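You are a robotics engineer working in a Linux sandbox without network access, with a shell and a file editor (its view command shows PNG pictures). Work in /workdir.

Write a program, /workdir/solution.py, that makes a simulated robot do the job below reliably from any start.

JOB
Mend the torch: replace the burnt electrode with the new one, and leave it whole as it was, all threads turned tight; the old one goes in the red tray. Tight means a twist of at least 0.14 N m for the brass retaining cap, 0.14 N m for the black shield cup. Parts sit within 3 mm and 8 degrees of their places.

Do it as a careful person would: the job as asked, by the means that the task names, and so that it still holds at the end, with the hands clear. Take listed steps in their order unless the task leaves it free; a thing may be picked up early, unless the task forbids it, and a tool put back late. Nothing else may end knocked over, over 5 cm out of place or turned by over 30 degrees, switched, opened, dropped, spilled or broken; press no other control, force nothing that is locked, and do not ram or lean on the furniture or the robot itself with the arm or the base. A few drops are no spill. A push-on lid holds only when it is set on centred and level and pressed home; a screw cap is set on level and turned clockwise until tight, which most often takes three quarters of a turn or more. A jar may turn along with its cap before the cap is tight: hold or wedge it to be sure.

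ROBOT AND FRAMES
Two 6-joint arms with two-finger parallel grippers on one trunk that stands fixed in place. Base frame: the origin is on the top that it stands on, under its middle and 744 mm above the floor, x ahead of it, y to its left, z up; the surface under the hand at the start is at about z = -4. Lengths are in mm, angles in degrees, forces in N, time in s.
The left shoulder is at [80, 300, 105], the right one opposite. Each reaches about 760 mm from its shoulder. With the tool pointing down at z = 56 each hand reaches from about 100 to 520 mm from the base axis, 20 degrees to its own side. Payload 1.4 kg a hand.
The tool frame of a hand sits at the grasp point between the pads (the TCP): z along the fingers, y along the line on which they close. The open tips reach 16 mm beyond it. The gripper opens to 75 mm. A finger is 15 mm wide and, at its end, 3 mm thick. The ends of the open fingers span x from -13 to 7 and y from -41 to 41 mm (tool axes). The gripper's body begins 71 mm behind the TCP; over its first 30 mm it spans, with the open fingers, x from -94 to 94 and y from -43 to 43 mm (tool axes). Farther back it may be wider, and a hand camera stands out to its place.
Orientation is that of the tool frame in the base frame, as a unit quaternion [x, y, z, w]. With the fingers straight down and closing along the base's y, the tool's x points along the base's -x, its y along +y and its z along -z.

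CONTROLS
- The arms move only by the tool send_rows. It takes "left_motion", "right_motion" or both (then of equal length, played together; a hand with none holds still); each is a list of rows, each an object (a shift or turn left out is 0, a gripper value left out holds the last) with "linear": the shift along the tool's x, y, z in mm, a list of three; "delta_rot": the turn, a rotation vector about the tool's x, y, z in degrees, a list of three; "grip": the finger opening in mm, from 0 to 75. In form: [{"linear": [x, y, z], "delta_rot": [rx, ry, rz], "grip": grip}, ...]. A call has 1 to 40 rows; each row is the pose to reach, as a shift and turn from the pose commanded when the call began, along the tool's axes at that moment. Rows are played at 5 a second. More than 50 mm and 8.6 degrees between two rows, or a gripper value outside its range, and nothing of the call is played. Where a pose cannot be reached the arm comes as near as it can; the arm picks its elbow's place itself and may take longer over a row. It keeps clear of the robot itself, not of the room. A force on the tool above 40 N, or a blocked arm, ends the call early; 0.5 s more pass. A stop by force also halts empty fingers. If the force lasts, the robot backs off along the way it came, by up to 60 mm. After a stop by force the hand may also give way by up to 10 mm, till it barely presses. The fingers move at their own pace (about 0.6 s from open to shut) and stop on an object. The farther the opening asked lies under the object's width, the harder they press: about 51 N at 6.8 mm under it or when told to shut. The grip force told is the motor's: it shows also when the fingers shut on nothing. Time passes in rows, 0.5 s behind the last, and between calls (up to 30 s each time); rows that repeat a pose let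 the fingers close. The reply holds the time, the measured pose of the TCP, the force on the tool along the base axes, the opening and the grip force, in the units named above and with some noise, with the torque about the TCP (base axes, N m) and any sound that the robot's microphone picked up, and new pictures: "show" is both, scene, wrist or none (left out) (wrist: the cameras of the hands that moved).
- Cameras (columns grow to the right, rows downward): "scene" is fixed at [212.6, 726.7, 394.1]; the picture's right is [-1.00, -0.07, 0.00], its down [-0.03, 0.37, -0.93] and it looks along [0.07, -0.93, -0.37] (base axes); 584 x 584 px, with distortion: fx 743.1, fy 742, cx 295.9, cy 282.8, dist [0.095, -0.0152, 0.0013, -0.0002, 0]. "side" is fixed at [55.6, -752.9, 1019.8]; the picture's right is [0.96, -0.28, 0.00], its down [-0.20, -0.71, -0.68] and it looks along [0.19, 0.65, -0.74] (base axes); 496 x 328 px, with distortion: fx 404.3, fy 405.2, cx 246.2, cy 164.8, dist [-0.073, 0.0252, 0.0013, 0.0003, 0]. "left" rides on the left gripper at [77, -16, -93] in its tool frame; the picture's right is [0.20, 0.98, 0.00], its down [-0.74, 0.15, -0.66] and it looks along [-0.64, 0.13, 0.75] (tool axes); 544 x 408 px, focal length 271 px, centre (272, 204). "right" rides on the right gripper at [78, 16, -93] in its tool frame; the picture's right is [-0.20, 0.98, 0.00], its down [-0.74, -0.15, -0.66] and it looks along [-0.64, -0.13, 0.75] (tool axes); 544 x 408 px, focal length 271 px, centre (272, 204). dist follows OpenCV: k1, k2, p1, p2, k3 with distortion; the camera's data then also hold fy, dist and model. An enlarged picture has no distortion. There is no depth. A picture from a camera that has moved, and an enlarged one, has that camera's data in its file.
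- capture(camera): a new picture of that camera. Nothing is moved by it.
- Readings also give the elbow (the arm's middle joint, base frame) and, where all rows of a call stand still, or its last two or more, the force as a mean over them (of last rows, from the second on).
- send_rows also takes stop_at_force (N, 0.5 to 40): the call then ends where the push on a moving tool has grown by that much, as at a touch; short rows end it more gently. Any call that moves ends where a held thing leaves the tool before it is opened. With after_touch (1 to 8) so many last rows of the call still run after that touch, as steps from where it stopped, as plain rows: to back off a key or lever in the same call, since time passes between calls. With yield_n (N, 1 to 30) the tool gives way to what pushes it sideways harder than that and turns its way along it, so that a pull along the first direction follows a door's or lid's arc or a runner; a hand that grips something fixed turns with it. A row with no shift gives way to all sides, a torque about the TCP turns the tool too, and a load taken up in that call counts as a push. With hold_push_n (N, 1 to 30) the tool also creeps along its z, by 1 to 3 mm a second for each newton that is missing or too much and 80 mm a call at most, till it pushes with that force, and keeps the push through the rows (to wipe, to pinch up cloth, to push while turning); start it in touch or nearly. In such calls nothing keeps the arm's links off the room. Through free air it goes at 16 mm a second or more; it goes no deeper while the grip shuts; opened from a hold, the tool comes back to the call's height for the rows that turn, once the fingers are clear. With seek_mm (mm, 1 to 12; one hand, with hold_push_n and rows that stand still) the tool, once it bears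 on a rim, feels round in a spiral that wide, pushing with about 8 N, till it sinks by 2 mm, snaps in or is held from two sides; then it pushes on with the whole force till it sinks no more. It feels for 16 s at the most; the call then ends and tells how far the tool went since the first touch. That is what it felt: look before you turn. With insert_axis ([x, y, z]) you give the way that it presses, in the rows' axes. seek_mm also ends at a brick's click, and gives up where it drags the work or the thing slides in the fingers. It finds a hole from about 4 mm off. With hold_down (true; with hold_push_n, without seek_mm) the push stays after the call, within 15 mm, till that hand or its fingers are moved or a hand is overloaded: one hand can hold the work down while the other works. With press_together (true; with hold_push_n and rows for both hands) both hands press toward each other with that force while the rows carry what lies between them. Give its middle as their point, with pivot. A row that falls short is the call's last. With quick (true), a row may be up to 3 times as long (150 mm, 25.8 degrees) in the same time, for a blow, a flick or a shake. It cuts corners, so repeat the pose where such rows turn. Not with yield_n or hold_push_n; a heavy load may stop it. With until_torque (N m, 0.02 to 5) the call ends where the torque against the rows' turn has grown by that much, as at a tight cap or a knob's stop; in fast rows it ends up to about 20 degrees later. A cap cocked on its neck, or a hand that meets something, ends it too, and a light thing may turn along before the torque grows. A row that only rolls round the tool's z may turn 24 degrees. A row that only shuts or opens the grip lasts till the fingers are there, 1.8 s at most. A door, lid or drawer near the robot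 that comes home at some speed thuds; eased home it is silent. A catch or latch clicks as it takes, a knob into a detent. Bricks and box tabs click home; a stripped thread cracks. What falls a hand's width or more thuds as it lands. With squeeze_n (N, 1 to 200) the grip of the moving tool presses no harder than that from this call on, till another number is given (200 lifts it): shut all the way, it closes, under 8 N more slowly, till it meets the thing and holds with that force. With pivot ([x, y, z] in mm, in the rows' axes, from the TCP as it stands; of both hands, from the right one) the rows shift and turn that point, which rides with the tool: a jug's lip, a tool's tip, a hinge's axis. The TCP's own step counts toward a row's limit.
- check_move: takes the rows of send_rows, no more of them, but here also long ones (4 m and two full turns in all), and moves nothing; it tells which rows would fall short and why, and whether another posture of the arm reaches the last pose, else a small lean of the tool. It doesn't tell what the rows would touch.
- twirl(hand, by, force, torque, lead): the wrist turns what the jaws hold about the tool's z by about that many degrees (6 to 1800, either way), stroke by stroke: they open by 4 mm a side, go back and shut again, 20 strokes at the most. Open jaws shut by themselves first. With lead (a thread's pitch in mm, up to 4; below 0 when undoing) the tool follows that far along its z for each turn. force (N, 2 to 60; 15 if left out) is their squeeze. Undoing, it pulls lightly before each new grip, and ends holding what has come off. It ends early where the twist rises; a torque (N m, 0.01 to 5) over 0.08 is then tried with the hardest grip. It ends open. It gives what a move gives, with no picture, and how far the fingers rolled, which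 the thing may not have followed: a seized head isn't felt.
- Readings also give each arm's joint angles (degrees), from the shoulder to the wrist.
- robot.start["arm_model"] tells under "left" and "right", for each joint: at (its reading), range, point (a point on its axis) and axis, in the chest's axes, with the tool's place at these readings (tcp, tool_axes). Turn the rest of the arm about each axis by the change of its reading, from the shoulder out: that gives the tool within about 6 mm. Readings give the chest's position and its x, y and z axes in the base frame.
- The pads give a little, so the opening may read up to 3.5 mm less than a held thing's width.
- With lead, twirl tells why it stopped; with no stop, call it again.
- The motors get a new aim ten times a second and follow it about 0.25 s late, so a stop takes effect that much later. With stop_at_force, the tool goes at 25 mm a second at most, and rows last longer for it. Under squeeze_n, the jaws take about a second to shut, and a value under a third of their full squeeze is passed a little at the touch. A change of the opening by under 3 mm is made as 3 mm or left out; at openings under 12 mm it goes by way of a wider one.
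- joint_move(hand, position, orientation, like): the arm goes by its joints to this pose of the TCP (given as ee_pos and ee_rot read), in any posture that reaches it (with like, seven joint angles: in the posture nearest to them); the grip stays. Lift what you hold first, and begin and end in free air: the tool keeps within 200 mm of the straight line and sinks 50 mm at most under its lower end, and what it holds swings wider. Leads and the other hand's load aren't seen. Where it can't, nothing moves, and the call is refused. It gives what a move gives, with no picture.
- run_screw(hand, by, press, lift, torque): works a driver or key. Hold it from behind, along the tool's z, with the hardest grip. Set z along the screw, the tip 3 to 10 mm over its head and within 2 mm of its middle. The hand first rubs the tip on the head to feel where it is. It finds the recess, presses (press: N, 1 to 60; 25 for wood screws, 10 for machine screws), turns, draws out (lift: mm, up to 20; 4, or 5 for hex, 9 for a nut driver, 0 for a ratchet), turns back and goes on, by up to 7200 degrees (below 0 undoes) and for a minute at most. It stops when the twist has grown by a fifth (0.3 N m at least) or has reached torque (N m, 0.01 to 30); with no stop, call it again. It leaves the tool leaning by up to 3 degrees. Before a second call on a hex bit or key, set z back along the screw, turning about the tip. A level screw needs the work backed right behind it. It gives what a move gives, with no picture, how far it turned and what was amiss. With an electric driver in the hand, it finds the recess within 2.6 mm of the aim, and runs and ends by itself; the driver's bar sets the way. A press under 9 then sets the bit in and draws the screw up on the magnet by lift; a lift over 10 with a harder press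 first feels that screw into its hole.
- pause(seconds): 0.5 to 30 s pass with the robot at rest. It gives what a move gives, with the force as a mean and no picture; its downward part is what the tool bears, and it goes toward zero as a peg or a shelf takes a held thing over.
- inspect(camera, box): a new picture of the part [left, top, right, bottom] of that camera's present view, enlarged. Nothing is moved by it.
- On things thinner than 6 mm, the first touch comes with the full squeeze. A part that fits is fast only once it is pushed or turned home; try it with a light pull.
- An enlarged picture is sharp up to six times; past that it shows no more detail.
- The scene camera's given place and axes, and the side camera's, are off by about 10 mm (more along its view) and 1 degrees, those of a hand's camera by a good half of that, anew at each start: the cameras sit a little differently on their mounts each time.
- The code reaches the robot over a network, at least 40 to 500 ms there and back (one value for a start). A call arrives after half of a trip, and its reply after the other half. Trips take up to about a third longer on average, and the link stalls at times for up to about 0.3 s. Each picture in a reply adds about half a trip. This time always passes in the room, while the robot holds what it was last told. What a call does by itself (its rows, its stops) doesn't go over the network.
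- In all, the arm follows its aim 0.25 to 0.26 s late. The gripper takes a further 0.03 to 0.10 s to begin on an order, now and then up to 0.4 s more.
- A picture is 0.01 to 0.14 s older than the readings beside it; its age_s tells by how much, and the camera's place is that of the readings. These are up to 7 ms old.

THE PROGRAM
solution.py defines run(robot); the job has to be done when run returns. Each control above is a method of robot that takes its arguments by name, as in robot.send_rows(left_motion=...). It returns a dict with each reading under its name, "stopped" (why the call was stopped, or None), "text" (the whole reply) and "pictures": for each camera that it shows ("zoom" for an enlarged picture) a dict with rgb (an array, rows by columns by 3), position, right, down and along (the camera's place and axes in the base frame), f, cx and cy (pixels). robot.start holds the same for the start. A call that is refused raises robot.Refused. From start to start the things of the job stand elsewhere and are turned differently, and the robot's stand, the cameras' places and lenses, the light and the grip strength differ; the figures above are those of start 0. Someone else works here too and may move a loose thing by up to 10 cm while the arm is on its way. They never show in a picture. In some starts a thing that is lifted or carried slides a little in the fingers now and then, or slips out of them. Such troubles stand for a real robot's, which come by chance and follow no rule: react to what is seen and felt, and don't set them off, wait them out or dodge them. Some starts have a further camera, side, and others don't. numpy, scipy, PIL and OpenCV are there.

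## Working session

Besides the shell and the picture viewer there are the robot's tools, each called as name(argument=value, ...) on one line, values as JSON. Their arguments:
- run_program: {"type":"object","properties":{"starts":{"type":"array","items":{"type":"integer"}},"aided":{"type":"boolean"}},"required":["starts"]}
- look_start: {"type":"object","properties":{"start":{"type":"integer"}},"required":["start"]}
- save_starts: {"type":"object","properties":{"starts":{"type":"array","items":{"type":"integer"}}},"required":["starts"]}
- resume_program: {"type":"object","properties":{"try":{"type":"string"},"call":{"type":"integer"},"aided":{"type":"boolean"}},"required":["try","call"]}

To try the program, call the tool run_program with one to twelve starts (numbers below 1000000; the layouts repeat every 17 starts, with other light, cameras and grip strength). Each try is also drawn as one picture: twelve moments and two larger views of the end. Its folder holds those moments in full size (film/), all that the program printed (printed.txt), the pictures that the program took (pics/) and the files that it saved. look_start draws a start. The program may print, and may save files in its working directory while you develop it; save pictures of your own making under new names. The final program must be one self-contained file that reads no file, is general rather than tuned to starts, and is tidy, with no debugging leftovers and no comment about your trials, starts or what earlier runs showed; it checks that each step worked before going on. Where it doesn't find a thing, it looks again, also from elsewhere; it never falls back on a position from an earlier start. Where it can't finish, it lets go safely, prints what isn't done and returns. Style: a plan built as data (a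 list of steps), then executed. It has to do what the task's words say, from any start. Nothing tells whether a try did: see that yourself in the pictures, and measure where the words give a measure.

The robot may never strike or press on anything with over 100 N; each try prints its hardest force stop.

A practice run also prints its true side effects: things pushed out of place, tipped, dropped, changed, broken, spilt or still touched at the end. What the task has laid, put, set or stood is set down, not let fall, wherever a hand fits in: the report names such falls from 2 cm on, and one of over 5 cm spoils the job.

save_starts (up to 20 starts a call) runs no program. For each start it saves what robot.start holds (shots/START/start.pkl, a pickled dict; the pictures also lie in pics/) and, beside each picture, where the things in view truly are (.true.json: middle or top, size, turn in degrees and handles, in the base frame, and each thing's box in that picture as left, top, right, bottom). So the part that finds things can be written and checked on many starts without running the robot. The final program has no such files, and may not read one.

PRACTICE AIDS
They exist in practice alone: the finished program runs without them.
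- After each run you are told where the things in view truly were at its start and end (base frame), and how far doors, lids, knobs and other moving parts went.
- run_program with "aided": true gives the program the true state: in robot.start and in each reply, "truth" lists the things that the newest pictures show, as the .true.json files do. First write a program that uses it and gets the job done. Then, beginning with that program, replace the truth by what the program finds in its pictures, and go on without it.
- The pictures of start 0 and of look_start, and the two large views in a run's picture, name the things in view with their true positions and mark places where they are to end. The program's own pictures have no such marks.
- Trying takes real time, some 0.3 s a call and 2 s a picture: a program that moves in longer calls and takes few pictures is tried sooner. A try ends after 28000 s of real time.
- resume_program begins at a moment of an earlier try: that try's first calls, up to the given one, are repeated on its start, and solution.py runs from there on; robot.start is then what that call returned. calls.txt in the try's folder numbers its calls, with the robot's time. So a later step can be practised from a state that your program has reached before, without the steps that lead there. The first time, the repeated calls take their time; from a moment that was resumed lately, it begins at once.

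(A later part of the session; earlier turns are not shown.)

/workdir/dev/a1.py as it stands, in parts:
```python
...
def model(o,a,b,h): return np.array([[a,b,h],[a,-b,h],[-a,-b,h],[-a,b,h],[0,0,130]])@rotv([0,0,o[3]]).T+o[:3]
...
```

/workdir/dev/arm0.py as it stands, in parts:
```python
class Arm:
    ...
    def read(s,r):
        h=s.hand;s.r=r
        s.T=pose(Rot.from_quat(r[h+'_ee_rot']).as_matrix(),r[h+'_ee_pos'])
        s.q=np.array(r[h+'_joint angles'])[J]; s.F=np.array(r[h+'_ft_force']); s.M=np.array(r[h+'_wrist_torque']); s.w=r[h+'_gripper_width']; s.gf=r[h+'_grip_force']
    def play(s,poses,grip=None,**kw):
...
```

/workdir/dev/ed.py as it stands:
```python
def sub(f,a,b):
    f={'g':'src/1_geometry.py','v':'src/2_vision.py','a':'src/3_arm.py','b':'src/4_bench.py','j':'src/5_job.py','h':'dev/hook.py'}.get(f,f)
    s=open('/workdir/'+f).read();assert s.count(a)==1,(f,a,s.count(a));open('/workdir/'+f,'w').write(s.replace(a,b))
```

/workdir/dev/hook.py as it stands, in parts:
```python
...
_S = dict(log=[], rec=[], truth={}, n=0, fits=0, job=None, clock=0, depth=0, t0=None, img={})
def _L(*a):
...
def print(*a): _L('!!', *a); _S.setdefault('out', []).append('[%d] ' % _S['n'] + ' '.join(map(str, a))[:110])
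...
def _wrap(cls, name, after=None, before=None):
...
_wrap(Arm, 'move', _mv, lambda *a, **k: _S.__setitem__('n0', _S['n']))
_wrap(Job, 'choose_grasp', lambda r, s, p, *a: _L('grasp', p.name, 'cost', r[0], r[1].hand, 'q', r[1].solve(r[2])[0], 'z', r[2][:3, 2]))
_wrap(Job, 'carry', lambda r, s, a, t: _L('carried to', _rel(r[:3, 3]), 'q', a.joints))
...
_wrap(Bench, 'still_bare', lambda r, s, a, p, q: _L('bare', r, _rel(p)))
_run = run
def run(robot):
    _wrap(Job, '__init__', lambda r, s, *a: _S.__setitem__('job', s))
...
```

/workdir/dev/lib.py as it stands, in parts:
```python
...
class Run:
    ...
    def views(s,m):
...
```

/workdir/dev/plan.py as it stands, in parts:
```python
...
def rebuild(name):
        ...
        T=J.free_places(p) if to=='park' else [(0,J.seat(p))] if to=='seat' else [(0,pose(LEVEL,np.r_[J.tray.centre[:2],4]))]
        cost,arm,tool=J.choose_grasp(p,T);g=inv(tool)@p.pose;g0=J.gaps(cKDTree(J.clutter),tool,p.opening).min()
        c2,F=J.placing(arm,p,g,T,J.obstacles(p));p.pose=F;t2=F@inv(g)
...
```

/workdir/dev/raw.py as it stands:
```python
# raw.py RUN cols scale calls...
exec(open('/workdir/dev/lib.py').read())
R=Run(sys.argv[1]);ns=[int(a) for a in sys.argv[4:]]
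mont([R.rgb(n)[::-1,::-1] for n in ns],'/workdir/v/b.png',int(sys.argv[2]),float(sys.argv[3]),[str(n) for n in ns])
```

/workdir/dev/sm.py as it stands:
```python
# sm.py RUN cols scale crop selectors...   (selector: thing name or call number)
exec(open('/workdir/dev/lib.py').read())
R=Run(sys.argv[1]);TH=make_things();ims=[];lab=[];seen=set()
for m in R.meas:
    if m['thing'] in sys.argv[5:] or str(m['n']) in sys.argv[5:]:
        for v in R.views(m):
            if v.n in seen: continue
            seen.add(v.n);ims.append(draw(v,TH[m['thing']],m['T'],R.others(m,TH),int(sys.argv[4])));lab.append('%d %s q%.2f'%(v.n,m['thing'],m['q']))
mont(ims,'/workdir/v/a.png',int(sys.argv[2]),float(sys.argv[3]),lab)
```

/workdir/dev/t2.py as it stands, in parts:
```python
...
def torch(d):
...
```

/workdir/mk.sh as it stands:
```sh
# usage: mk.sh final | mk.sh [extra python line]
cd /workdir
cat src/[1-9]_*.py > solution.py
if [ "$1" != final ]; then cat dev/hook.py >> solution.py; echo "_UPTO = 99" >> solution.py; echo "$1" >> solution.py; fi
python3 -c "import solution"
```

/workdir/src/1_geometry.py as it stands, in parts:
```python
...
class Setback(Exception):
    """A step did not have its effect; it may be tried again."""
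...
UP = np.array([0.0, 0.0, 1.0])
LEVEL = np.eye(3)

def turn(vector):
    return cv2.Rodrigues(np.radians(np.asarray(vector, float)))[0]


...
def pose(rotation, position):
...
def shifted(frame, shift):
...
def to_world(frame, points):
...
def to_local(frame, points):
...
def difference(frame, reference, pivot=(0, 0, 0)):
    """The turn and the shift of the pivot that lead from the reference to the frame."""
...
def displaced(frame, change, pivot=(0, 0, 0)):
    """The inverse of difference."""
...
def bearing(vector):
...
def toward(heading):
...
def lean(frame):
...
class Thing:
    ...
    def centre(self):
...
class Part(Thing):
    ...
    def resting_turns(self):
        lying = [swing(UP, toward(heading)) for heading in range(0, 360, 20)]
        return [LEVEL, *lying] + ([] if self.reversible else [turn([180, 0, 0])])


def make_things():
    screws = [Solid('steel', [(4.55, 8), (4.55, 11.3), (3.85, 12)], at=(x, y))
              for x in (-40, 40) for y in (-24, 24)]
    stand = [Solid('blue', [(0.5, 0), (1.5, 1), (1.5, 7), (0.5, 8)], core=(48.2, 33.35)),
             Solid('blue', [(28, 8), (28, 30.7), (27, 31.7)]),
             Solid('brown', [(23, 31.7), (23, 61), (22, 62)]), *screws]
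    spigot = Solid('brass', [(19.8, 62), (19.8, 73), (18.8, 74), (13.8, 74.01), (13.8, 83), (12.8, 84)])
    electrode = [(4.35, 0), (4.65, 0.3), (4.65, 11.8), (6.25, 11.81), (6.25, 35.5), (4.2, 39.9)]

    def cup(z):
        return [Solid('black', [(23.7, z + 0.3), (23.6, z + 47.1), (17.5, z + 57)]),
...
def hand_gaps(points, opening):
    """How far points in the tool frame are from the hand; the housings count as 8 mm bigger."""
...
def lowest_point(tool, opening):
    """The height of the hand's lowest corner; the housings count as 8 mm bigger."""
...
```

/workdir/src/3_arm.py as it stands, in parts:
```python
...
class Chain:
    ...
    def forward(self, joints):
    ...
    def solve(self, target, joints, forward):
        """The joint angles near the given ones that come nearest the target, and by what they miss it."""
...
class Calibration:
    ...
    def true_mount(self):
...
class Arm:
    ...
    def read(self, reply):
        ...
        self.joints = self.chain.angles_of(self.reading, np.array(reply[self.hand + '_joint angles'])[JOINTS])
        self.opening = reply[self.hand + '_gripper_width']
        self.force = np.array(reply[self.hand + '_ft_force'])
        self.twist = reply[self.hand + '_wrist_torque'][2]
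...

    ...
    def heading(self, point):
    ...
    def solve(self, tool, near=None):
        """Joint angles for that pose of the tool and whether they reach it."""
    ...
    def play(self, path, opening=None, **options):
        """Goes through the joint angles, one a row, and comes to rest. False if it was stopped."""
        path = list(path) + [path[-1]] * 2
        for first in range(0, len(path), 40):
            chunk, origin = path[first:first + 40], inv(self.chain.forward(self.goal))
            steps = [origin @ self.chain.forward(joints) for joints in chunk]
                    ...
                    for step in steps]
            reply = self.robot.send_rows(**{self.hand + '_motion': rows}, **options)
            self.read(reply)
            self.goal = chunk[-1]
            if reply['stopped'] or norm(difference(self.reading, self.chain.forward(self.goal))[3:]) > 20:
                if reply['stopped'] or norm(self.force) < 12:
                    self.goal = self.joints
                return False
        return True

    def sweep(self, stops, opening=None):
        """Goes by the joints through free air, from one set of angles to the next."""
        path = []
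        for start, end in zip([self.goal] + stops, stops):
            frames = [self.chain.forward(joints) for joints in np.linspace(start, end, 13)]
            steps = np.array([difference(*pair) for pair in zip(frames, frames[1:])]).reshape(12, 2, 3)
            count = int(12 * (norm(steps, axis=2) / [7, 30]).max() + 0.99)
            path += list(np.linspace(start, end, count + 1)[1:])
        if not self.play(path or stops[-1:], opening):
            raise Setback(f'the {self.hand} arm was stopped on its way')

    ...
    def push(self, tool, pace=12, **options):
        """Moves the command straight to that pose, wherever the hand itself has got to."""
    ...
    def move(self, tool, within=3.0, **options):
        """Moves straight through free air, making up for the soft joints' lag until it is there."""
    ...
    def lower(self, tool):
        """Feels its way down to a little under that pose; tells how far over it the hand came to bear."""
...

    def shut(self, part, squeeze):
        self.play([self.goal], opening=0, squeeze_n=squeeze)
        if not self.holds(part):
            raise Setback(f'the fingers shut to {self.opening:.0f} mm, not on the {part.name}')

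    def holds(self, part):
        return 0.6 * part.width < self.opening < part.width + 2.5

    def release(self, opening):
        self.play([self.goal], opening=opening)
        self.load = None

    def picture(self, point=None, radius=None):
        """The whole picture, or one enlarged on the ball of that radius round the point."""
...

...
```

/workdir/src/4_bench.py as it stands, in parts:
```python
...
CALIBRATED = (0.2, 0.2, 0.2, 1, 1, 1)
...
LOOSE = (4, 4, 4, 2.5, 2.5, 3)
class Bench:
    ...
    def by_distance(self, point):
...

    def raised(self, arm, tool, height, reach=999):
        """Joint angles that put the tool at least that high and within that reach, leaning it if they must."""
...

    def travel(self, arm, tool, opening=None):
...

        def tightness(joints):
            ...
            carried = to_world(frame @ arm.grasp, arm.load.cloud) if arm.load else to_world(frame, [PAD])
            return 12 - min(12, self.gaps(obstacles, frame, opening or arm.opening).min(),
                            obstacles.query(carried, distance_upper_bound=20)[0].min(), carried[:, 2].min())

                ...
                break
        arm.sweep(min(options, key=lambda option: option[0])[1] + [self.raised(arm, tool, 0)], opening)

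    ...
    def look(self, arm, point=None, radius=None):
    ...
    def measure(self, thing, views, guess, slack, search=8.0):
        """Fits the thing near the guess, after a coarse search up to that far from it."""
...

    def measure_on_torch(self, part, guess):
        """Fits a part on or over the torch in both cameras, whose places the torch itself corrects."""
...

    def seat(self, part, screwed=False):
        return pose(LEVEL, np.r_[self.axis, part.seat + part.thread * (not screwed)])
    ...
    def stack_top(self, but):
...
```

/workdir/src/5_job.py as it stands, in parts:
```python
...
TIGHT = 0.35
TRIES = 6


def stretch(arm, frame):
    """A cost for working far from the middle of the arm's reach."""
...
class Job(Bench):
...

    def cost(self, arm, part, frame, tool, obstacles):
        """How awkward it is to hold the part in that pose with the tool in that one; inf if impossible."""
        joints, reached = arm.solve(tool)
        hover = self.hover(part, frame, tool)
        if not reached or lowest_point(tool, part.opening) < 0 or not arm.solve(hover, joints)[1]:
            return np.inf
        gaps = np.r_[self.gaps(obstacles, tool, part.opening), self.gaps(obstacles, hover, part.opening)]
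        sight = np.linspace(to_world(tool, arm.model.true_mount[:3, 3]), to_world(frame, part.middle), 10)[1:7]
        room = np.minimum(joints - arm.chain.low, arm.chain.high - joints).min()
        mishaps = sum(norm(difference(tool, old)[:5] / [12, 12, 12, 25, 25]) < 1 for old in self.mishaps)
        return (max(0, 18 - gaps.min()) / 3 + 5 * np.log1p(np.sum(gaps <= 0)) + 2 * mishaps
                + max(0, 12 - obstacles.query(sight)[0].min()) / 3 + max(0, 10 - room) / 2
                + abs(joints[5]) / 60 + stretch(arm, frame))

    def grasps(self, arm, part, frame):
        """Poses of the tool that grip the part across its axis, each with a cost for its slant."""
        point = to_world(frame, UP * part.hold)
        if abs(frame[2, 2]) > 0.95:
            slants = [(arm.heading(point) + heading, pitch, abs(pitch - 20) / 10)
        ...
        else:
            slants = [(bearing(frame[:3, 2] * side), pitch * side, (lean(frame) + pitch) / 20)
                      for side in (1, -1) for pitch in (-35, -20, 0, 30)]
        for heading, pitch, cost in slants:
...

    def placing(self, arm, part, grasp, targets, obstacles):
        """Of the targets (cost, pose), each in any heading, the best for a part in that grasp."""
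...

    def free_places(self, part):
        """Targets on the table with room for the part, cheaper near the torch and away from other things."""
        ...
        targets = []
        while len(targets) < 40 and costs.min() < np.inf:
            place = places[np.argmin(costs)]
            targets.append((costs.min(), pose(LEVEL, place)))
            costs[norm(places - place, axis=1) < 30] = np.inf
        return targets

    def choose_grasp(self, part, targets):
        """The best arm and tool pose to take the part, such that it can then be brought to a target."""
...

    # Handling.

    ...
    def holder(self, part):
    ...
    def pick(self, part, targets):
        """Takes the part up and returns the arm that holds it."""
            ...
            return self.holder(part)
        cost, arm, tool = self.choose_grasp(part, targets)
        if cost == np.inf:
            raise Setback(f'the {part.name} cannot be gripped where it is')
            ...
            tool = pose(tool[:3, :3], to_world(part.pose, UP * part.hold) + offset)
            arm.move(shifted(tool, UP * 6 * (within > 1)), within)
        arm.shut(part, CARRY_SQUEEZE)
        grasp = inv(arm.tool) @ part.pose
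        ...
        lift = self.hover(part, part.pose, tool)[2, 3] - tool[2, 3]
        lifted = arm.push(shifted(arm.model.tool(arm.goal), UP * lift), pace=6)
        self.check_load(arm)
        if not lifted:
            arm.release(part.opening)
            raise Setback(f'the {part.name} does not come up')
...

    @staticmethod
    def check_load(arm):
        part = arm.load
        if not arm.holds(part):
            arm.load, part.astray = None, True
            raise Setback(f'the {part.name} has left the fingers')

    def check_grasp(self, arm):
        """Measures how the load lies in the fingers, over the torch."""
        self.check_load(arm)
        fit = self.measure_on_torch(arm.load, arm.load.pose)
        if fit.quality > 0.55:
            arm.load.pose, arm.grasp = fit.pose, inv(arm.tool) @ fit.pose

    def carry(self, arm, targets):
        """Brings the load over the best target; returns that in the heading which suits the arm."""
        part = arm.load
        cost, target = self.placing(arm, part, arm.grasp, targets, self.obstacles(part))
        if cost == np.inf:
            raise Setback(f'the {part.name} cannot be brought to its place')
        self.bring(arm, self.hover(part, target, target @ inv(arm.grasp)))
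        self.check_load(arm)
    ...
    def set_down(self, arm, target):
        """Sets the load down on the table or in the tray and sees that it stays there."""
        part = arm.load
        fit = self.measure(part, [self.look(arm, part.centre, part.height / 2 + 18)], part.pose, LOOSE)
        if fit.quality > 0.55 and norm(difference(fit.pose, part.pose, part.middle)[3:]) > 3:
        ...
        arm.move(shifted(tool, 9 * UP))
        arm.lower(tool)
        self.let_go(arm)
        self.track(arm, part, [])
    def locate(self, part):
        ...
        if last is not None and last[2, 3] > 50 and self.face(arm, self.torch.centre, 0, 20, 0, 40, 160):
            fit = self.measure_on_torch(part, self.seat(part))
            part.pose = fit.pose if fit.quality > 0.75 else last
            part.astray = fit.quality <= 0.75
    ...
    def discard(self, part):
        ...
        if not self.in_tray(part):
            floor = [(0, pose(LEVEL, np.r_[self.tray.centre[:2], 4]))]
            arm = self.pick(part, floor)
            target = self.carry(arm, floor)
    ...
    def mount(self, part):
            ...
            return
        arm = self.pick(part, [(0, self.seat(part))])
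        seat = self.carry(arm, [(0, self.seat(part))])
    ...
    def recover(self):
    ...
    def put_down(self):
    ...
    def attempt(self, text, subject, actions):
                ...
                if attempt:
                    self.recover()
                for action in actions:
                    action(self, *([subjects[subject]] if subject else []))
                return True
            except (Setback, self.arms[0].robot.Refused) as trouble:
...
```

```bash
cd /workdir && cat > dev/calls.py <<'E'
# calls.py RUN hand from to
exec(open('/workdir/dev/lib.py').read())
R=Run(sys.argv[1]);h=sys.argv[2]
for n in range(int(sys.argv[3]),int(sys.argv[4])+1):
    nm,kw,r=R.rec[n-1]
    if nm=='send_rows': print(n,r['clock'],str(kw).replace('_motion','').replace("'",''),(r['stopped'] or '')[:62],r[h+'_ee_pos'],'F',r[h+'_ft_force'],'w',r[h+'_gripper_width'],r[h+'_grip_force'],[l[:80] for l in r['text'].split('\n') if not l.startswith(('left_','right_','chest','clock','stop')) and 'joints allow' not in l])
E
python3 dev/calls.py 17_27 right 523 526; python3 dev/calls.py 17_27 right 542 546; python3 dev/calls.py 17_28 left 151 163; python3 dev/calls.py 17_28 left 404 407; python3 dev/calls.py 17_25 left 290 308; python3 dev/sm.py 17_25 4 1 1 294 301 309; cp v/a.png v/c.png; python3 dev/raw.py 17_27 3 .9 539 541 544
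```

```text
523 978.2 {right: 3, squeeze_n: 25}  [135.8, 18.1, 36.4] F [-0.2, 1.2, -0.3] w 46.8 21.4 []
524 981.5 {right: 15} stopped in row 15 (right hand): the held thing left the tool;  [138.3, 16.4, 112.1] F [0.2, -2.0, -1.1] w 36.3 0.1 []
525 983.0 {right: 3}  [137.8, 16.3, 112.0] F [0.4, -0.3, -0.4] w 71.1 0.1 []
526 984.2 {right: 3}  [138.3, 16.1, 112.0] F [-1.5, -1.4, 0.3] w 75.0 0.1 []
542 1025.4 {left: 16}  [244.1, -313.5, 232.2] F [0.4, 0.0, -0.6] w 75.0 0.0 []
543 1030.0 {right: 20}  [131.2, 39.5, 106.3] F [-0.3, -1.4, -0.4] w 71.1 0.1 []
545 1032.2 {right: 8} stopped in row 5 (right hand): the force on the tool passed it [131.2, 36.6, 90.9] F [-1.3, -0.9, 5.5] w 70.8 0.1 []
546 1033.6 {right: 3}  [131.2, 37.7, 91.6] F [0.1, 1.4, 5.0] w 74.7 0.0 []
151 333.8 {left: 3, squeeze_n: 25}  [347.1, 45.1, 98.2] F [-0.5, 0.5, -0.6] w 46.9 21.4 []
152 337.7 {left: 16} stopped in row 16 (left hand): the held thing left the tool; t [346.8, 45.7, 175.8] F [-0.5, -0.2, 0.3] w 39.0 0.1 []
153 339.2 {left: 3}  [347.0, 46.0, 175.7] F [-0.8, 0.8, 0.0] w 71.0 0.1 []
154 342.9 {left: 14}  [348.8, 44.3, 246.8] F [-0.4, 2.7, -2.1] w 71.0 0.1 []
155 346.7 {left: 15}  [350.1, 43.7, 91.9] F [0.8, -0.2, 0.1] w 71.0 0.1 []
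156 348.1 {left: 3}  [350.1, 43.7, 91.9] F [1.2, -0.4, 1.1] w 71.0 0.1 []
157 352.2 {left: 17}  [348.9, 41.6, 91.3] F [0.0, 0.3, -0.4] w 71.0 0.0 []
158 353.6 {left: 3}  [348.6, 40.6, 92.3] F [-1.0, 1.0, -0.7] w 71.0 0.0 []
159 356.0 {left: 3, squeeze_n: 35}  [348.6, 40.4, 93.1] F [1.2, 0.3, 1.9] w 46.7 30.6 []
160 360.1 {left: 30} stopped in row 14 (left hand): the held thing left the tool; t [370.5, 17.5, 93.2] F [-3.3, 2.6, -1.3] w 0.0 41.3 []
161 361.9 {left: 5}  [369.5, 18.0, 99.8] F [-1.7, 0.4, -0.2] w 0.0 41.6 []
162 363.6 {left: 5}  [370.2, 17.7, 93.9] F [-1.0, 0.4, -1.3] w 0.0 42.0 []
163 365.4 {left: 3}  [368.0, 21.3, 94.2] F [-1.3, 1.1, -1.0] w 71.7 0.0 []
404 821.8 {left: 3, squeeze_n: 25}  [358.4, 185.3, 13.6] F [0.2, -0.3, 0.5] w 20.8 26.2 []
405 823.9 {left: 15} stopped in row 6 (left hand): the held thing left the tool; th [359.2, 184.7, 44.2] F [-0.3, 0.1, -0.1] w 0.0 19.4 []
406 825.5 {left: 3}  [359.1, 184.8, 44.1] F [-0.1, -0.1, -0.1] w 12.0 0.0 []
407 828.2 {left: 10}  [362.7, 184.8, 173.8] F [-1.4, 0.4, -1.3] w 12.0 0.1 []
290 668.0 {left: 3, squeeze_n: 25}  [272.3, 7.6, 104.7] F [-0.1, 0.3, 0.2] w 12.0 21.7 []
291 670.9 {left: 10}  [272.2, 9.5, 149.0] F [-1.5, 1.0, -0.5] w 11.8 23.5 []
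292 673.6 {left: 9}  [272.4, 152.9, 109.4] F [1.6, 0.3, 0.6] w 11.8 23.8 []
295 677.3 {left: 8}  [282.8, 151.6, 45.3] F [1.1, -0.5, 5.2] w 11.8 23.1 []
296 678.8 {left: 3}  [283.0, 152.0, 45.0] F [-1.2, -0.4, 5.6] w 11.8 23.9 []
297 680.2 {left: 3}  [283.2, 150.6, 44.6] F [0.1, -0.3, 8.7] w 11.8 23.8 []
298 683.1 {left: 10}  [281.1, 154.2, 162.7] F [-0.8, 0.5, -0.4] w 11.8 23.8 []
299 685.4 {left: 7}  [269.5, 156.5, 105.8] F [0.8, -0.5, 0.5] w 11.8 23.3 []
302 688.9 {left: 7}  [276.3, 155.1, 52.5] F [1.2, -0.5, 0.1] w 11.8 23.7 []
303 690.5 {left: 4}  [275.6, 154.4, 50.1] F [-0.1, 1.2, 1.2] w 11.8 23.7 []
304 692.2 {left: 4}  [276.4, 154.3, 46.8] F [0.1, 0.2, 3.4] w 11.8 23.8 []
305 693.7 {left: 3}  [280.3, 153.6, 45.3] F [-0.6, 0.0, 5.3] w 11.8 24.4 []
306 695.1 {left: 3}  [280.1, 153.3, 45.6] F [0.1, 1.2, 0.1] w 11.8 23.5 []
307 696.8 {left: 3}  [278.6, 153.5, 45.3] F [-0.9, 0.6, -0.3] w 36.7 0.2 []
308 699.5 {left: 9}  [279.0, 154.7, 120.1] F [0.0, -0.6, -1.2] w 36.7 0.1 []
```

View /workdir/v/c.png

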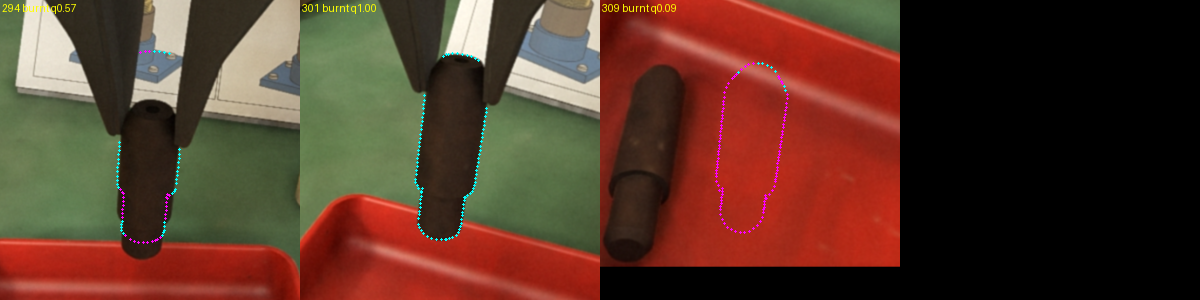

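View /workdir/v/b.png

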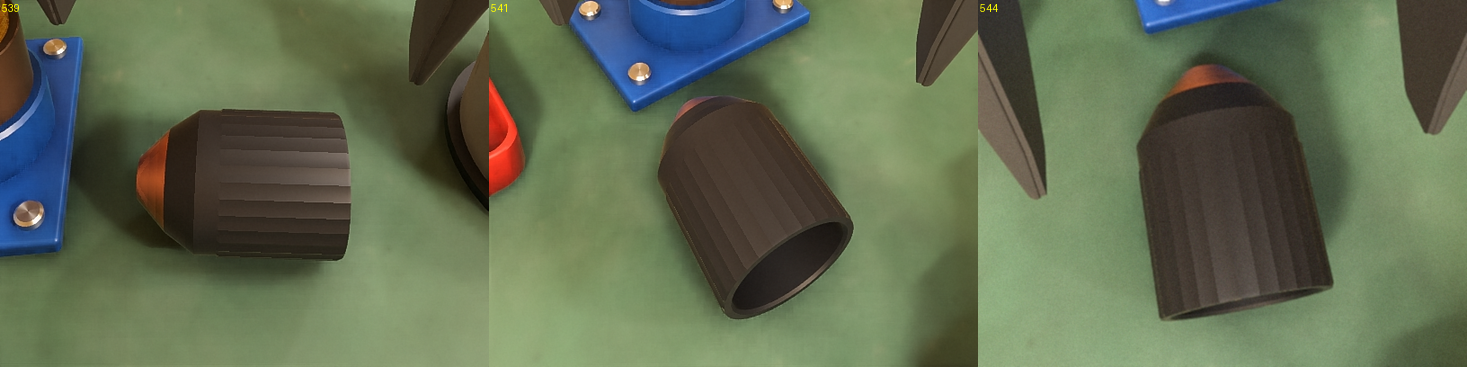

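```bash
cd /workdir && cp -r src dev/src_v3 && cat > /tmp/e.py <<'E'
exec(open('/workdir/dev/ed.py').read())
def between(f,a,b,new):
    f='/workdir/'+{'a':'src/3_arm.py','b':'src/4_bench.py','j':'src/5_job.py'}[f];s=open(f).read();i=s.index(a);k=s.index(b,i);open(f,'w').write(s[:i]+new+s[k:])
# arm
sub('a','''        self.opening = reply[self.hand + '_gripper_width']
''','''        self.opening, self.grip = reply[self.hand + '_gripper_width'], reply[self.hand + '_grip_force']
''')
between('a','''            self.read(reply)
            self.goal = chunk[-1]''','    def sweep(','''            self.read(reply)
            lag = norm(difference(self.reading, self.chain.forward(chunk[-1]))[3:])
            given_up = reply['stopped'] or (lag > 20 and norm(self.force) < 12)
            self.goal = self.joints if given_up else chunk[-1]
            self.check_load()
            if given_up or lag > 20:
                return False
        return True

    def check_load(self):
        if self.load and self.grip < 5:
            self.read(self.robot.pause(seconds=1))
        if self.load and self.opening < 4:
            part, self.load = self.load, None
            part.astray = True
            raise Setback(f'the {part.name} has slipped out of the fingers')

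''')
between('a','    def shut(','    def picture(','''    def shut(self, part, squeeze):
        self.play([self.goal], opening=0, squeeze_n=squeeze)
        if not 0.6 * part.width < self.opening < part.width + 2.5:
            raise Setback(f'the fingers shut to {self.opening:.0f} mm, not on the {part.name}')

    def release(self, opening):
        self.load = None
        self.play([self.goal], opening=opening)

''')
# bench
between('b','''    @staticmethod
    def gaps(''','    def raised(','''    def gaps(self, obstacles, tool, opening):
        """How far the hand is from the obstacles near it. Clutter is a guess and never counts as touched."""
        near = np.array(obstacles.query_ball_point(to_world(tool, (-20, 0, -110)), 185), int)
        gaps = hand_gaps(to_local(tool, obstacles.data[near]), opening)
        return np.r_[np.where(near < len(self.clutter), np.maximum(gaps, 0.1), gaps), 99]

''')
sub('b','''            return 12 - min(12, self.gaps(obstacles, frame, opening or arm.opening).min(),
''','''            return 12 - min(12, self.gaps(obstacles, frame, opening or arm.opening).min(), lowest_point(frame, 75),
''')
between('b','    def measure_on_torch(','    def seat(','''    def measure_loose(self, part, views, guesses):
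        """The first convincing fit from one of these guesses, or else the best."""
        fits = []
        for guess in guesses:
            fits.append(self.measure(part, views, guess, LOOSE))
            if fits[-1].quality > 0.85:
                break
        return max(fits, key=lambda fit: fit.quality + 0.08 * (fit is fits[0]))

    def measure_on_torch(self, part, *guesses):
        """Fits a part on or over the torch in both cameras, whose places the torch itself corrects."""
        part.pose, top, views = guesses[0], max(guess[2, 3] for guess in guesses) + part.height, []
        for arm in self.arms:
            view = self.look(arm, to_world(self.torch.pose, UP * (top + 20) / 2), (top - 20) / 2 + 12)
            fit = self.measure(self.torch, [view], self.torch.pose, CALIBRATED)
            if fit.quality > 0.6:
                view.camera = self.torch.pose @ inv(fit.pose) @ view.camera
                views.append(view)
        return self.measure_loose(part, views, guesses)

''')
# geometry
sub('g','''        return [LEVEL, *lying] + ([] if self.reversible else [turn([180, 0, 0])])
''','''        return [LEVEL, *lying] + ([] if self.reversible else [turn([180, 0, 0])])

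    def ways_to_rest(self, place, cost=0):
        """Targets (cost, pose) for setting it down at the place: standing, lying, or about to lie."""
        tilts = [0 * UP] + [tilt * toward(heading) for tilt in (90, 112) for heading in range(0, 360, 30)]
        frames = [pose(turn(tilt), place - turn(tilt) @ self.middle) for tilt in tilts]
        return [(cost + lean(frame) / 10, shifted(frame, UP * (place[2] - to_world(frame, self.cloud)[:, 2].min())))
                for frame in frames]

    def slides(self):
        """Its pose in the fingers, and poses into which it may have slid."""
        return [shifted(self.pose, -UP * slide) for slide in np.arange(0, self.height - self.hold + 3, 7)]
''')
# job
between('j','    def cost(','    def grasps(','''    def cost(self, arm, part, frame, tool, obstacles):
        """How awkward it is to hold the part in that pose with the tool in that one; inf if impossible."""
        if lowest_point(tool, part.opening) < 0:
            return np.inf
        joints, reached = arm.solve(tool)
        hover = self.hover(part, frame, tool)
        gaps = np.r_[self.gaps(obstacles, tool, part.opening), self.gaps(obstacles, hover, part.opening)]
        if not reached or np.sum(gaps <= 0) > 10 or not arm.solve(hover, joints)[1]:
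            return np.inf
        sight = np.linspace(to_world(tool, arm.model.true_mount[:3, 3]), to_world(frame, part.middle), 10)[1:7]
        crowding = max(0, 18 - gaps.min()) / 3 + 5 * np.log1p(np.sum(gaps < 0.5))
        hiding = max(0, 12 - obstacles.query(sight)[0].min()) / 3
        room = np.minimum(joints - arm.chain.low, arm.chain.high - joints).min()
        contortion = max(0, 10 - room) / 2 + abs(joints[5]) / 60 + max(0, 140 - lean(tool)) / 8
        mishaps = sum(norm(difference(tool, old)[:5] / [12, 12, 12, 25, 25]) < 1 for old in self.mishaps)
        return crowding + hiding + contortion + stretch(arm, frame) + 2 * mishaps

''')
sub('j','''            slants = [(bearing(frame[:3, 2] * side), pitch * side, (lean(frame) + pitch) / 20)
                      for side in (1, -1) for pitch in (-35, -20, 0, 30)]''','''            slants = [(bearing(frame[:3, 2] * side), pitch, abs(pitch) / 40)
                      for side in (1, -1) for pitch in range(-40, 41, 10)]''')
between('j','    def placing(','    def free_places(','''    @staticmethod
    def spins(arm, grasp, frame):
        """That pose of a part, spun about its axis in the ways that might suit the grasp."""
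        if abs(frame[2, 2]) > 0.95:
            headings = arm.heading(frame[:3, 3]) + np.array(sorted(range(-120, 121, 20), key=abs))
            pairs = [(toward(heading + 90), grasp[1]) for heading in headings]
        else:
            pairs = [(-UP, grasp[2])]
        return [frame @ pose(turn(UP * (bearing(wanted @ frame[:3, :3]) - bearing(held))), 0) for wanted, held in pairs]

    def placing(self, arm, part, grasp, targets, obstacles):
        """Of the targets (cost, pose) the best for a part in that grasp, with the cost of holding it there."""
        best = np.inf, None
        for cost, frame in sorted(targets, key=first):
            if cost + stretch(arm, frame) < best[0]:
                for rank, spun in enumerate(self.spins(arm, grasp, frame)):
                    if cost + stretch(arm, frame) + rank / 8 < best[0]:
                        best = min(best, (cost + self.cost(arm, part, spun, spun @ inv(grasp), obstacles), spun), key=first)
        return best

''')
sub('j','''    def free_places(self, part):''','''    def free_places(self, part, count=40):''')
sub('j','''        while len(targets) < 40 and costs.min() < np.inf:
            place = places[np.argmin(costs)]
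            targets.append((costs.min(), pose(LEVEL, place)))
            costs[norm(places - place, axis=1) < 30] = np.inf
''','''        for _ in range(count):
            place = places[np.argmin(costs)]
            targets += part.ways_to_rest(place, costs.min())
            costs[norm(places - place, axis=1) < 190 / count ** 0.5] = np.inf
''')
between('j','    def choose_grasp(','    # Handling.','''    def choose_grasp(self, part, frame, targets, onward):
        """The least cost, the arm and the tool's pose to take the part from that pose to one of the targets.

        onward keeps what it costs to reach these targets, by arm and by the part's angle in the hand.
        """
        obstacles, best = self.obstacles(part), (np.inf, None, None)
        for arm in self.by_distance(frame[:3, 3]):
            for tool, slant in self.grasps(arm, part, frame):
                grasp = inv(tool) @ frame
                key = arm, round(bearing(grasp[[2, 0], 2]) / 5)
                if key not in onward:
                    onward[key] = self.placing(arm, part, grasp, targets, obstacles)[0]
                cost = slant + onward[key]
                if cost + stretch(arm, frame) < best[0]:
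                    best = min(best, (cost + self.cost(arm, part, frame, tool, obstacles), arm, tool), key=first)
        return best

    def stopovers(self, part, targets):
        """Where to lay a part so that it can be taken to a target with ease; empty if it need not be."""
        onward = {}
        direct = self.choose_grasp(part, part.pose, targets, onward)[0]
        if direct < AWKWARD:
            return []
        options = [(cost / 5 + self.choose_grasp(part, frame, targets, onward)[0], frame)
                   for cost, frame in self.free_places(part, 8)]
        return options if self.choose_grasp(part, part.pose, options, {})[0] < direct else []

''')
sub('j','self.choose_grasp(part, targets)\n        if cost == np.inf','self.choose_grasp(part, part.pose, targets, {})\n        if cost == np.inf')
sub('j','''            arm.move(shifted(tool, UP * 6 * (within > 1)), within)
''','''            arm.move(shifted(tool, UP * 6 * (within > 1)), within, pace=12 if cost < AWKWARD else 4)
''')
between('j','        lifted = arm.push(','    def carry(','''        if not arm.push(shifted(arm.model.tool(arm.goal), UP * lift), pace=6):
            arm.release(part.opening)
            raise Setback(f'the {part.name} does not come up')
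        return arm

    def fetch(self, part, targets):
        """Takes the part up for one of the targets, first turning it on the table if it lies badly."""
        stopovers = [] if self.holder(part) else self.stopovers(part, targets)
        if stopovers:
            arm = self.pick(part, stopovers)
            self.set_down(arm, self.carry(arm, stopovers))
        return self.pick(part, targets)

    def check_grasp(self, arm):
        """Measures how the load lies in the fingers, over the torch."""
        fit = self.measure_on_torch(arm.load, *arm.load.slides())
        if fit.quality > 0.55:
            arm.load.pose, arm.grasp = fit.pose, inv(arm.tool) @ fit.pose

''')
sub('j','''        self.check_load(arm)
        return target''','''        return target''')
sub('j','''        self.check_load(arm)
        arm.release''','''        arm.release''')
between('j','        fit = self.measure(part, [self.look(arm, part.centre, part.height / 2 + 18)]','        arm.lower(tool)\n        self.let_go','''        fit = self.measure_loose(part, [self.look(arm, part.centre, part.height / 2 + 22)], part.slides())
        if fit.quality > 0.65 and norm(difference(fit.pose, part.pose, part.middle)[3:]) > 3:
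            arm.grasp = inv(arm.tool) @ fit.pose
        tool = target @ inv(arm.grasp)
        arm.move(shifted(tool, UP * (9 if fit.quality > 0.8 else 20)))
''')
sub('j','''            fit = self.measure_on_torch(part, self.seat(part))
''','''            tilts = [0 * UP] + [15 * toward(heading) for heading in range(0, 360, 72)]
            perches = [displaced(self.seat(part), np.r_[tilt, UP * height], part.middle)
                       for tilt in tilts for height in np.arange(0, self.stack_top(part) - part.seat, 10)]
            fit = self.measure_on_torch(part, *perches)
''')
sub('j','''            floor = [(0, pose(LEVEL, np.r_[self.tray.centre[:2], 4]))]
            arm = self.pick(part, floor)''','''            floor = part.ways_to_rest(np.r_[self.tray.centre[:2], 4])
            arm = self.fetch(part, floor)''')
sub('j','arm = self.pick(part, [(0, self.seat(part))])','arm = self.fetch(part, [(0, self.seat(part))])')
sub('j','''                    self.recover()
''','''                    self.recover()
                if attempt > 1:
                    self.put_down()
''')
sub('j','TRIES = 6\n','AWKWARD = 15\nTRIES = 6\n')
sub('g','''def turn(vector):''','''def first(option):
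    return option[0]


def turn(vector):''')
sub('b','key=lambda option: option[0])[1] +','key=first)[1] +')
sub('a','''        for first in range(0, len(path), 40):
            chunk, origin = path[first:first + 40]''','''        for begin in range(0, len(path), 40):
            chunk, origin = path[begin:begin + 40]''')
sub('h',"_wrap(Job, 'choose_grasp', lambda r, s, p, *a: _L('grasp', p.name, 'cost', r[0], r[1].hand, 'q', r[1].solve(r[2])[0], 'z', r[2][:3, 2]))",
 "_wrap(Job, 'choose_grasp', lambda r, s, p, f, *a: _L('grasp', p.name, 'cost', r[0], *([r[1].hand, 'q', r[1].solve(r[2])[0], 'pitch', 180 - lean(r[2])] if r[1] else [])) if f is p.pose else None)")
E
python3 /tmp/e.py; cat > dev/plan2.py <<'E'
# plan2.py RUN n: plan the recovery of parts lying at random
__name__='x'
exec(open('/workdir/dev/plan.py').read())
rng=np.random.default_rng(int(os.environ.get('SEED',0)))
for name in sys.argv[2:]:
    J=rebuild(name)
    for k in('cup','cap','nozzle','ring'):
        p=J.things[k];T=J.free_places(p);c,arm,tool=J.choose_grasp(p,p.pose,T,{});p.pose=J.placing(arm,p,inv(tool)@p.pose,T,J.obstacles(p))[1]
    J.things['burnt'].pose=None
    for k in('new','ring','nozzle','cap','cup'):
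        p=J.things[k];home=p.centre*[1,1,0];out=[];t0=time.time()
        while len(out)<int(sys.argv[1]):
            p.pose=p.ways_to_rest(home+toward(rng.uniform(0,360))*rng.uniform(0,50))[rng.integers(1,13)][1]
            gap=J.obstacles(p).query(to_world(p.pose,p.cloud))[0].min()
            if gap<3: continue
            T=[(0,J.seat(p))];d=J.choose_grasp(p,p.pose,T,{})[0];S=J.stopovers(p,T);s='%.0f'%d
            if S: s+='>%.0f(%.0f)'%(J.choose_grasp(p,p.pose,S,{})[0],min(x[0] for x in S))
            out.append(s+('!g%.0f'%gap if gap<20 else ''))
        print(name,k,*out,'| %.0fs'%(time.time()-t0),flush=True);p.pose=J.seat(p)
E
python3 dev/plan2.py 6 17_27 17_32
```

```text
17_27 new 12 12!g11 32>11(5) inf>15(5) inf>15(5) 11!g12 | 59s
17_27 ring 21>12(4) 13 8 inf>16(4) inf>22(4)!g8 21>11(4) | 78s
17_27 nozzle 8 8 12 11 12 9 | 16s
17_27 cap 8 11!g15 inf>27(2) 51>24(2) 32>22(2) 19>14(2) | 78s
17_27 cup 8 8 inf 7 24>12(1)!g13 inf>9(1) | 58s
17_32 new inf!g5 inf>31(5)!g14 inf>20(5)!g11 inf>17(5)!g13 inf>24(5)!g11 inf | 115s
17_32 ring 13 14 11 11 11 11!g11 | 11s
17_32 nozzle 7 34>14(3) 6 17>16(3) 41>10(3) 23>10(3) | 90s
Still running in the background as job /tmp/bash_jobs.1000/7f183853acc7 (pid 4359).
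```

```bash
cd /workdir && kill -- -$(cat /tmp/bash_jobs.1000/7f183853acc7/pid); cat > /tmp/e.py <<'E'
exec(open('/workdir/dev/ed.py').read())
sub('g','''        """Targets (cost, pose) for setting it down at the place: standing, lying, or about to lie."""
        tilts = [0 * UP] + [tilt * toward(heading) for tilt in (90, 112) for heading in range(0, 360, 30)]
''','''        """Targets (cost, pose) for standing or laying it at the place. From upside down it is laid aslant."""
        flat = 112 if lean(self.pose) > 135 else 90
        tilts = [0 * UP] + [flat * toward(heading) for heading in range(0, 360, 30)]
''')
sub('j','def choose_grasp(self, part, frame, targets, onward):','def choose_grasp(self, part, frame, targets, obstacles, onward):')
sub('j','''        obstacles, best = self.obstacles(part), (np.inf, None, None)
''','''        best = np.inf, None, None
''')
sub('j','''        onward = {}
        direct = self.choose_grasp(part, part.pose, targets, onward)[0]''','''        obstacles, onward = self.obstacles(part), {}
        direct = self.choose_grasp(part, part.pose, targets, obstacles, onward)[0]''')
sub('j','''(cost / 5 + self.choose_grasp(part, frame, targets, onward)[0], frame)
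                   for cost, frame in self.free_places(part, 8)]
        return options if self.choose_grasp(part, part.pose, options, {})[0] < direct else []''','''(cost / 3 + self.choose_grasp(part, frame, targets, obstacles, onward)[0], frame)
                   for cost, frame in self.free_places(part, 8)]
        return options if self.choose_grasp(part, part.pose, options, obstacles, {})[0] < direct else []''')
sub('j','self.choose_grasp(part, part.pose, targets, {})','self.choose_grasp(part, part.pose, targets, self.obstacles(part), {})')
sub('h','_run = run\n','''_FAULT = ''
def _inject(arm, s, part, targets):
    rng = _S.setdefault('rng', np.random.default_rng(int(abs(s.torch.pose[0, 3]) * 100)))
    over = norm(part.centre[:2] - s.axis) < 20
    key = (part.name, over); done = _S.setdefault('dropped', set())
    if key in done or ('T' if over else 'L') not in _FAULT or lean(part.pose) > 20: return
    done.add(key); R = arm.tool[:3, :3]
    if over: rot, sh = rng.normal(0, 3, 3), np.r_[rng.normal(0, 2, 2), -rng.uniform(5, 15)]
    else: rot, sh = R @ (toward(rng.uniform(0, 360)) * 25), -UP * 35
    rows = [{'linear': (R.T @ sh * k).tolist(), 'delta_rot': (R.T @ rot * k).tolist()} for k in (.25, .5, .75, 1, 1)]
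    h = arm.hand + '_motion'; _L('INJECT drop', part.name, 'over torch' if over else 'over table')
    arm.robot.send_rows(**{h: rows + [{**rows[-1], 'grip': float(part.opening)}] * 4 + rows[::-1] + [{'linear': [0, 0, 0]}] * 2})
    arm.play([arm.goal], opening=0)
_wrap(Job, 'pick', _inject)
_run = run
''')
for f in('dev/plan.py','dev/plan2.py'):
    s=open(f).read().replace('J.choose_grasp(p,T)','J.choose_grasp(p,p.pose,T,{})').replace(',T,{})',',T,J.obstacles(p),{})').replace(',S,{})',',S,J.obstacles(p),{})');open(f,'w').write(s)
E
python3 /tmp/e.py; python3 dev/plan.py 17_27 17_32; sh mk.sh "TRIES=5; _FAULT='L'"
```

```text
17_27 cup:r2,p20/33 cap:l4,p20/31 noz:r5,p20/19 rin:r6,p20/28 bur:l5,p20/37 new:r5,p20/19 rin:r4,p20/17 noz:r2,p20/19 cap:l2,p20/31 cup:r0,p20/33 10s
17_32 cup:r2,p20/25 cap:l4,p20/47 noz:r5,p20/17 rin:l6,p20/37 bur:l5,p20/19 new:r6,p20/15 rin:l3,p20/37 noz:r2,p20/17 cap:l2,p20/54 cup:r0,p20/25 10s
```

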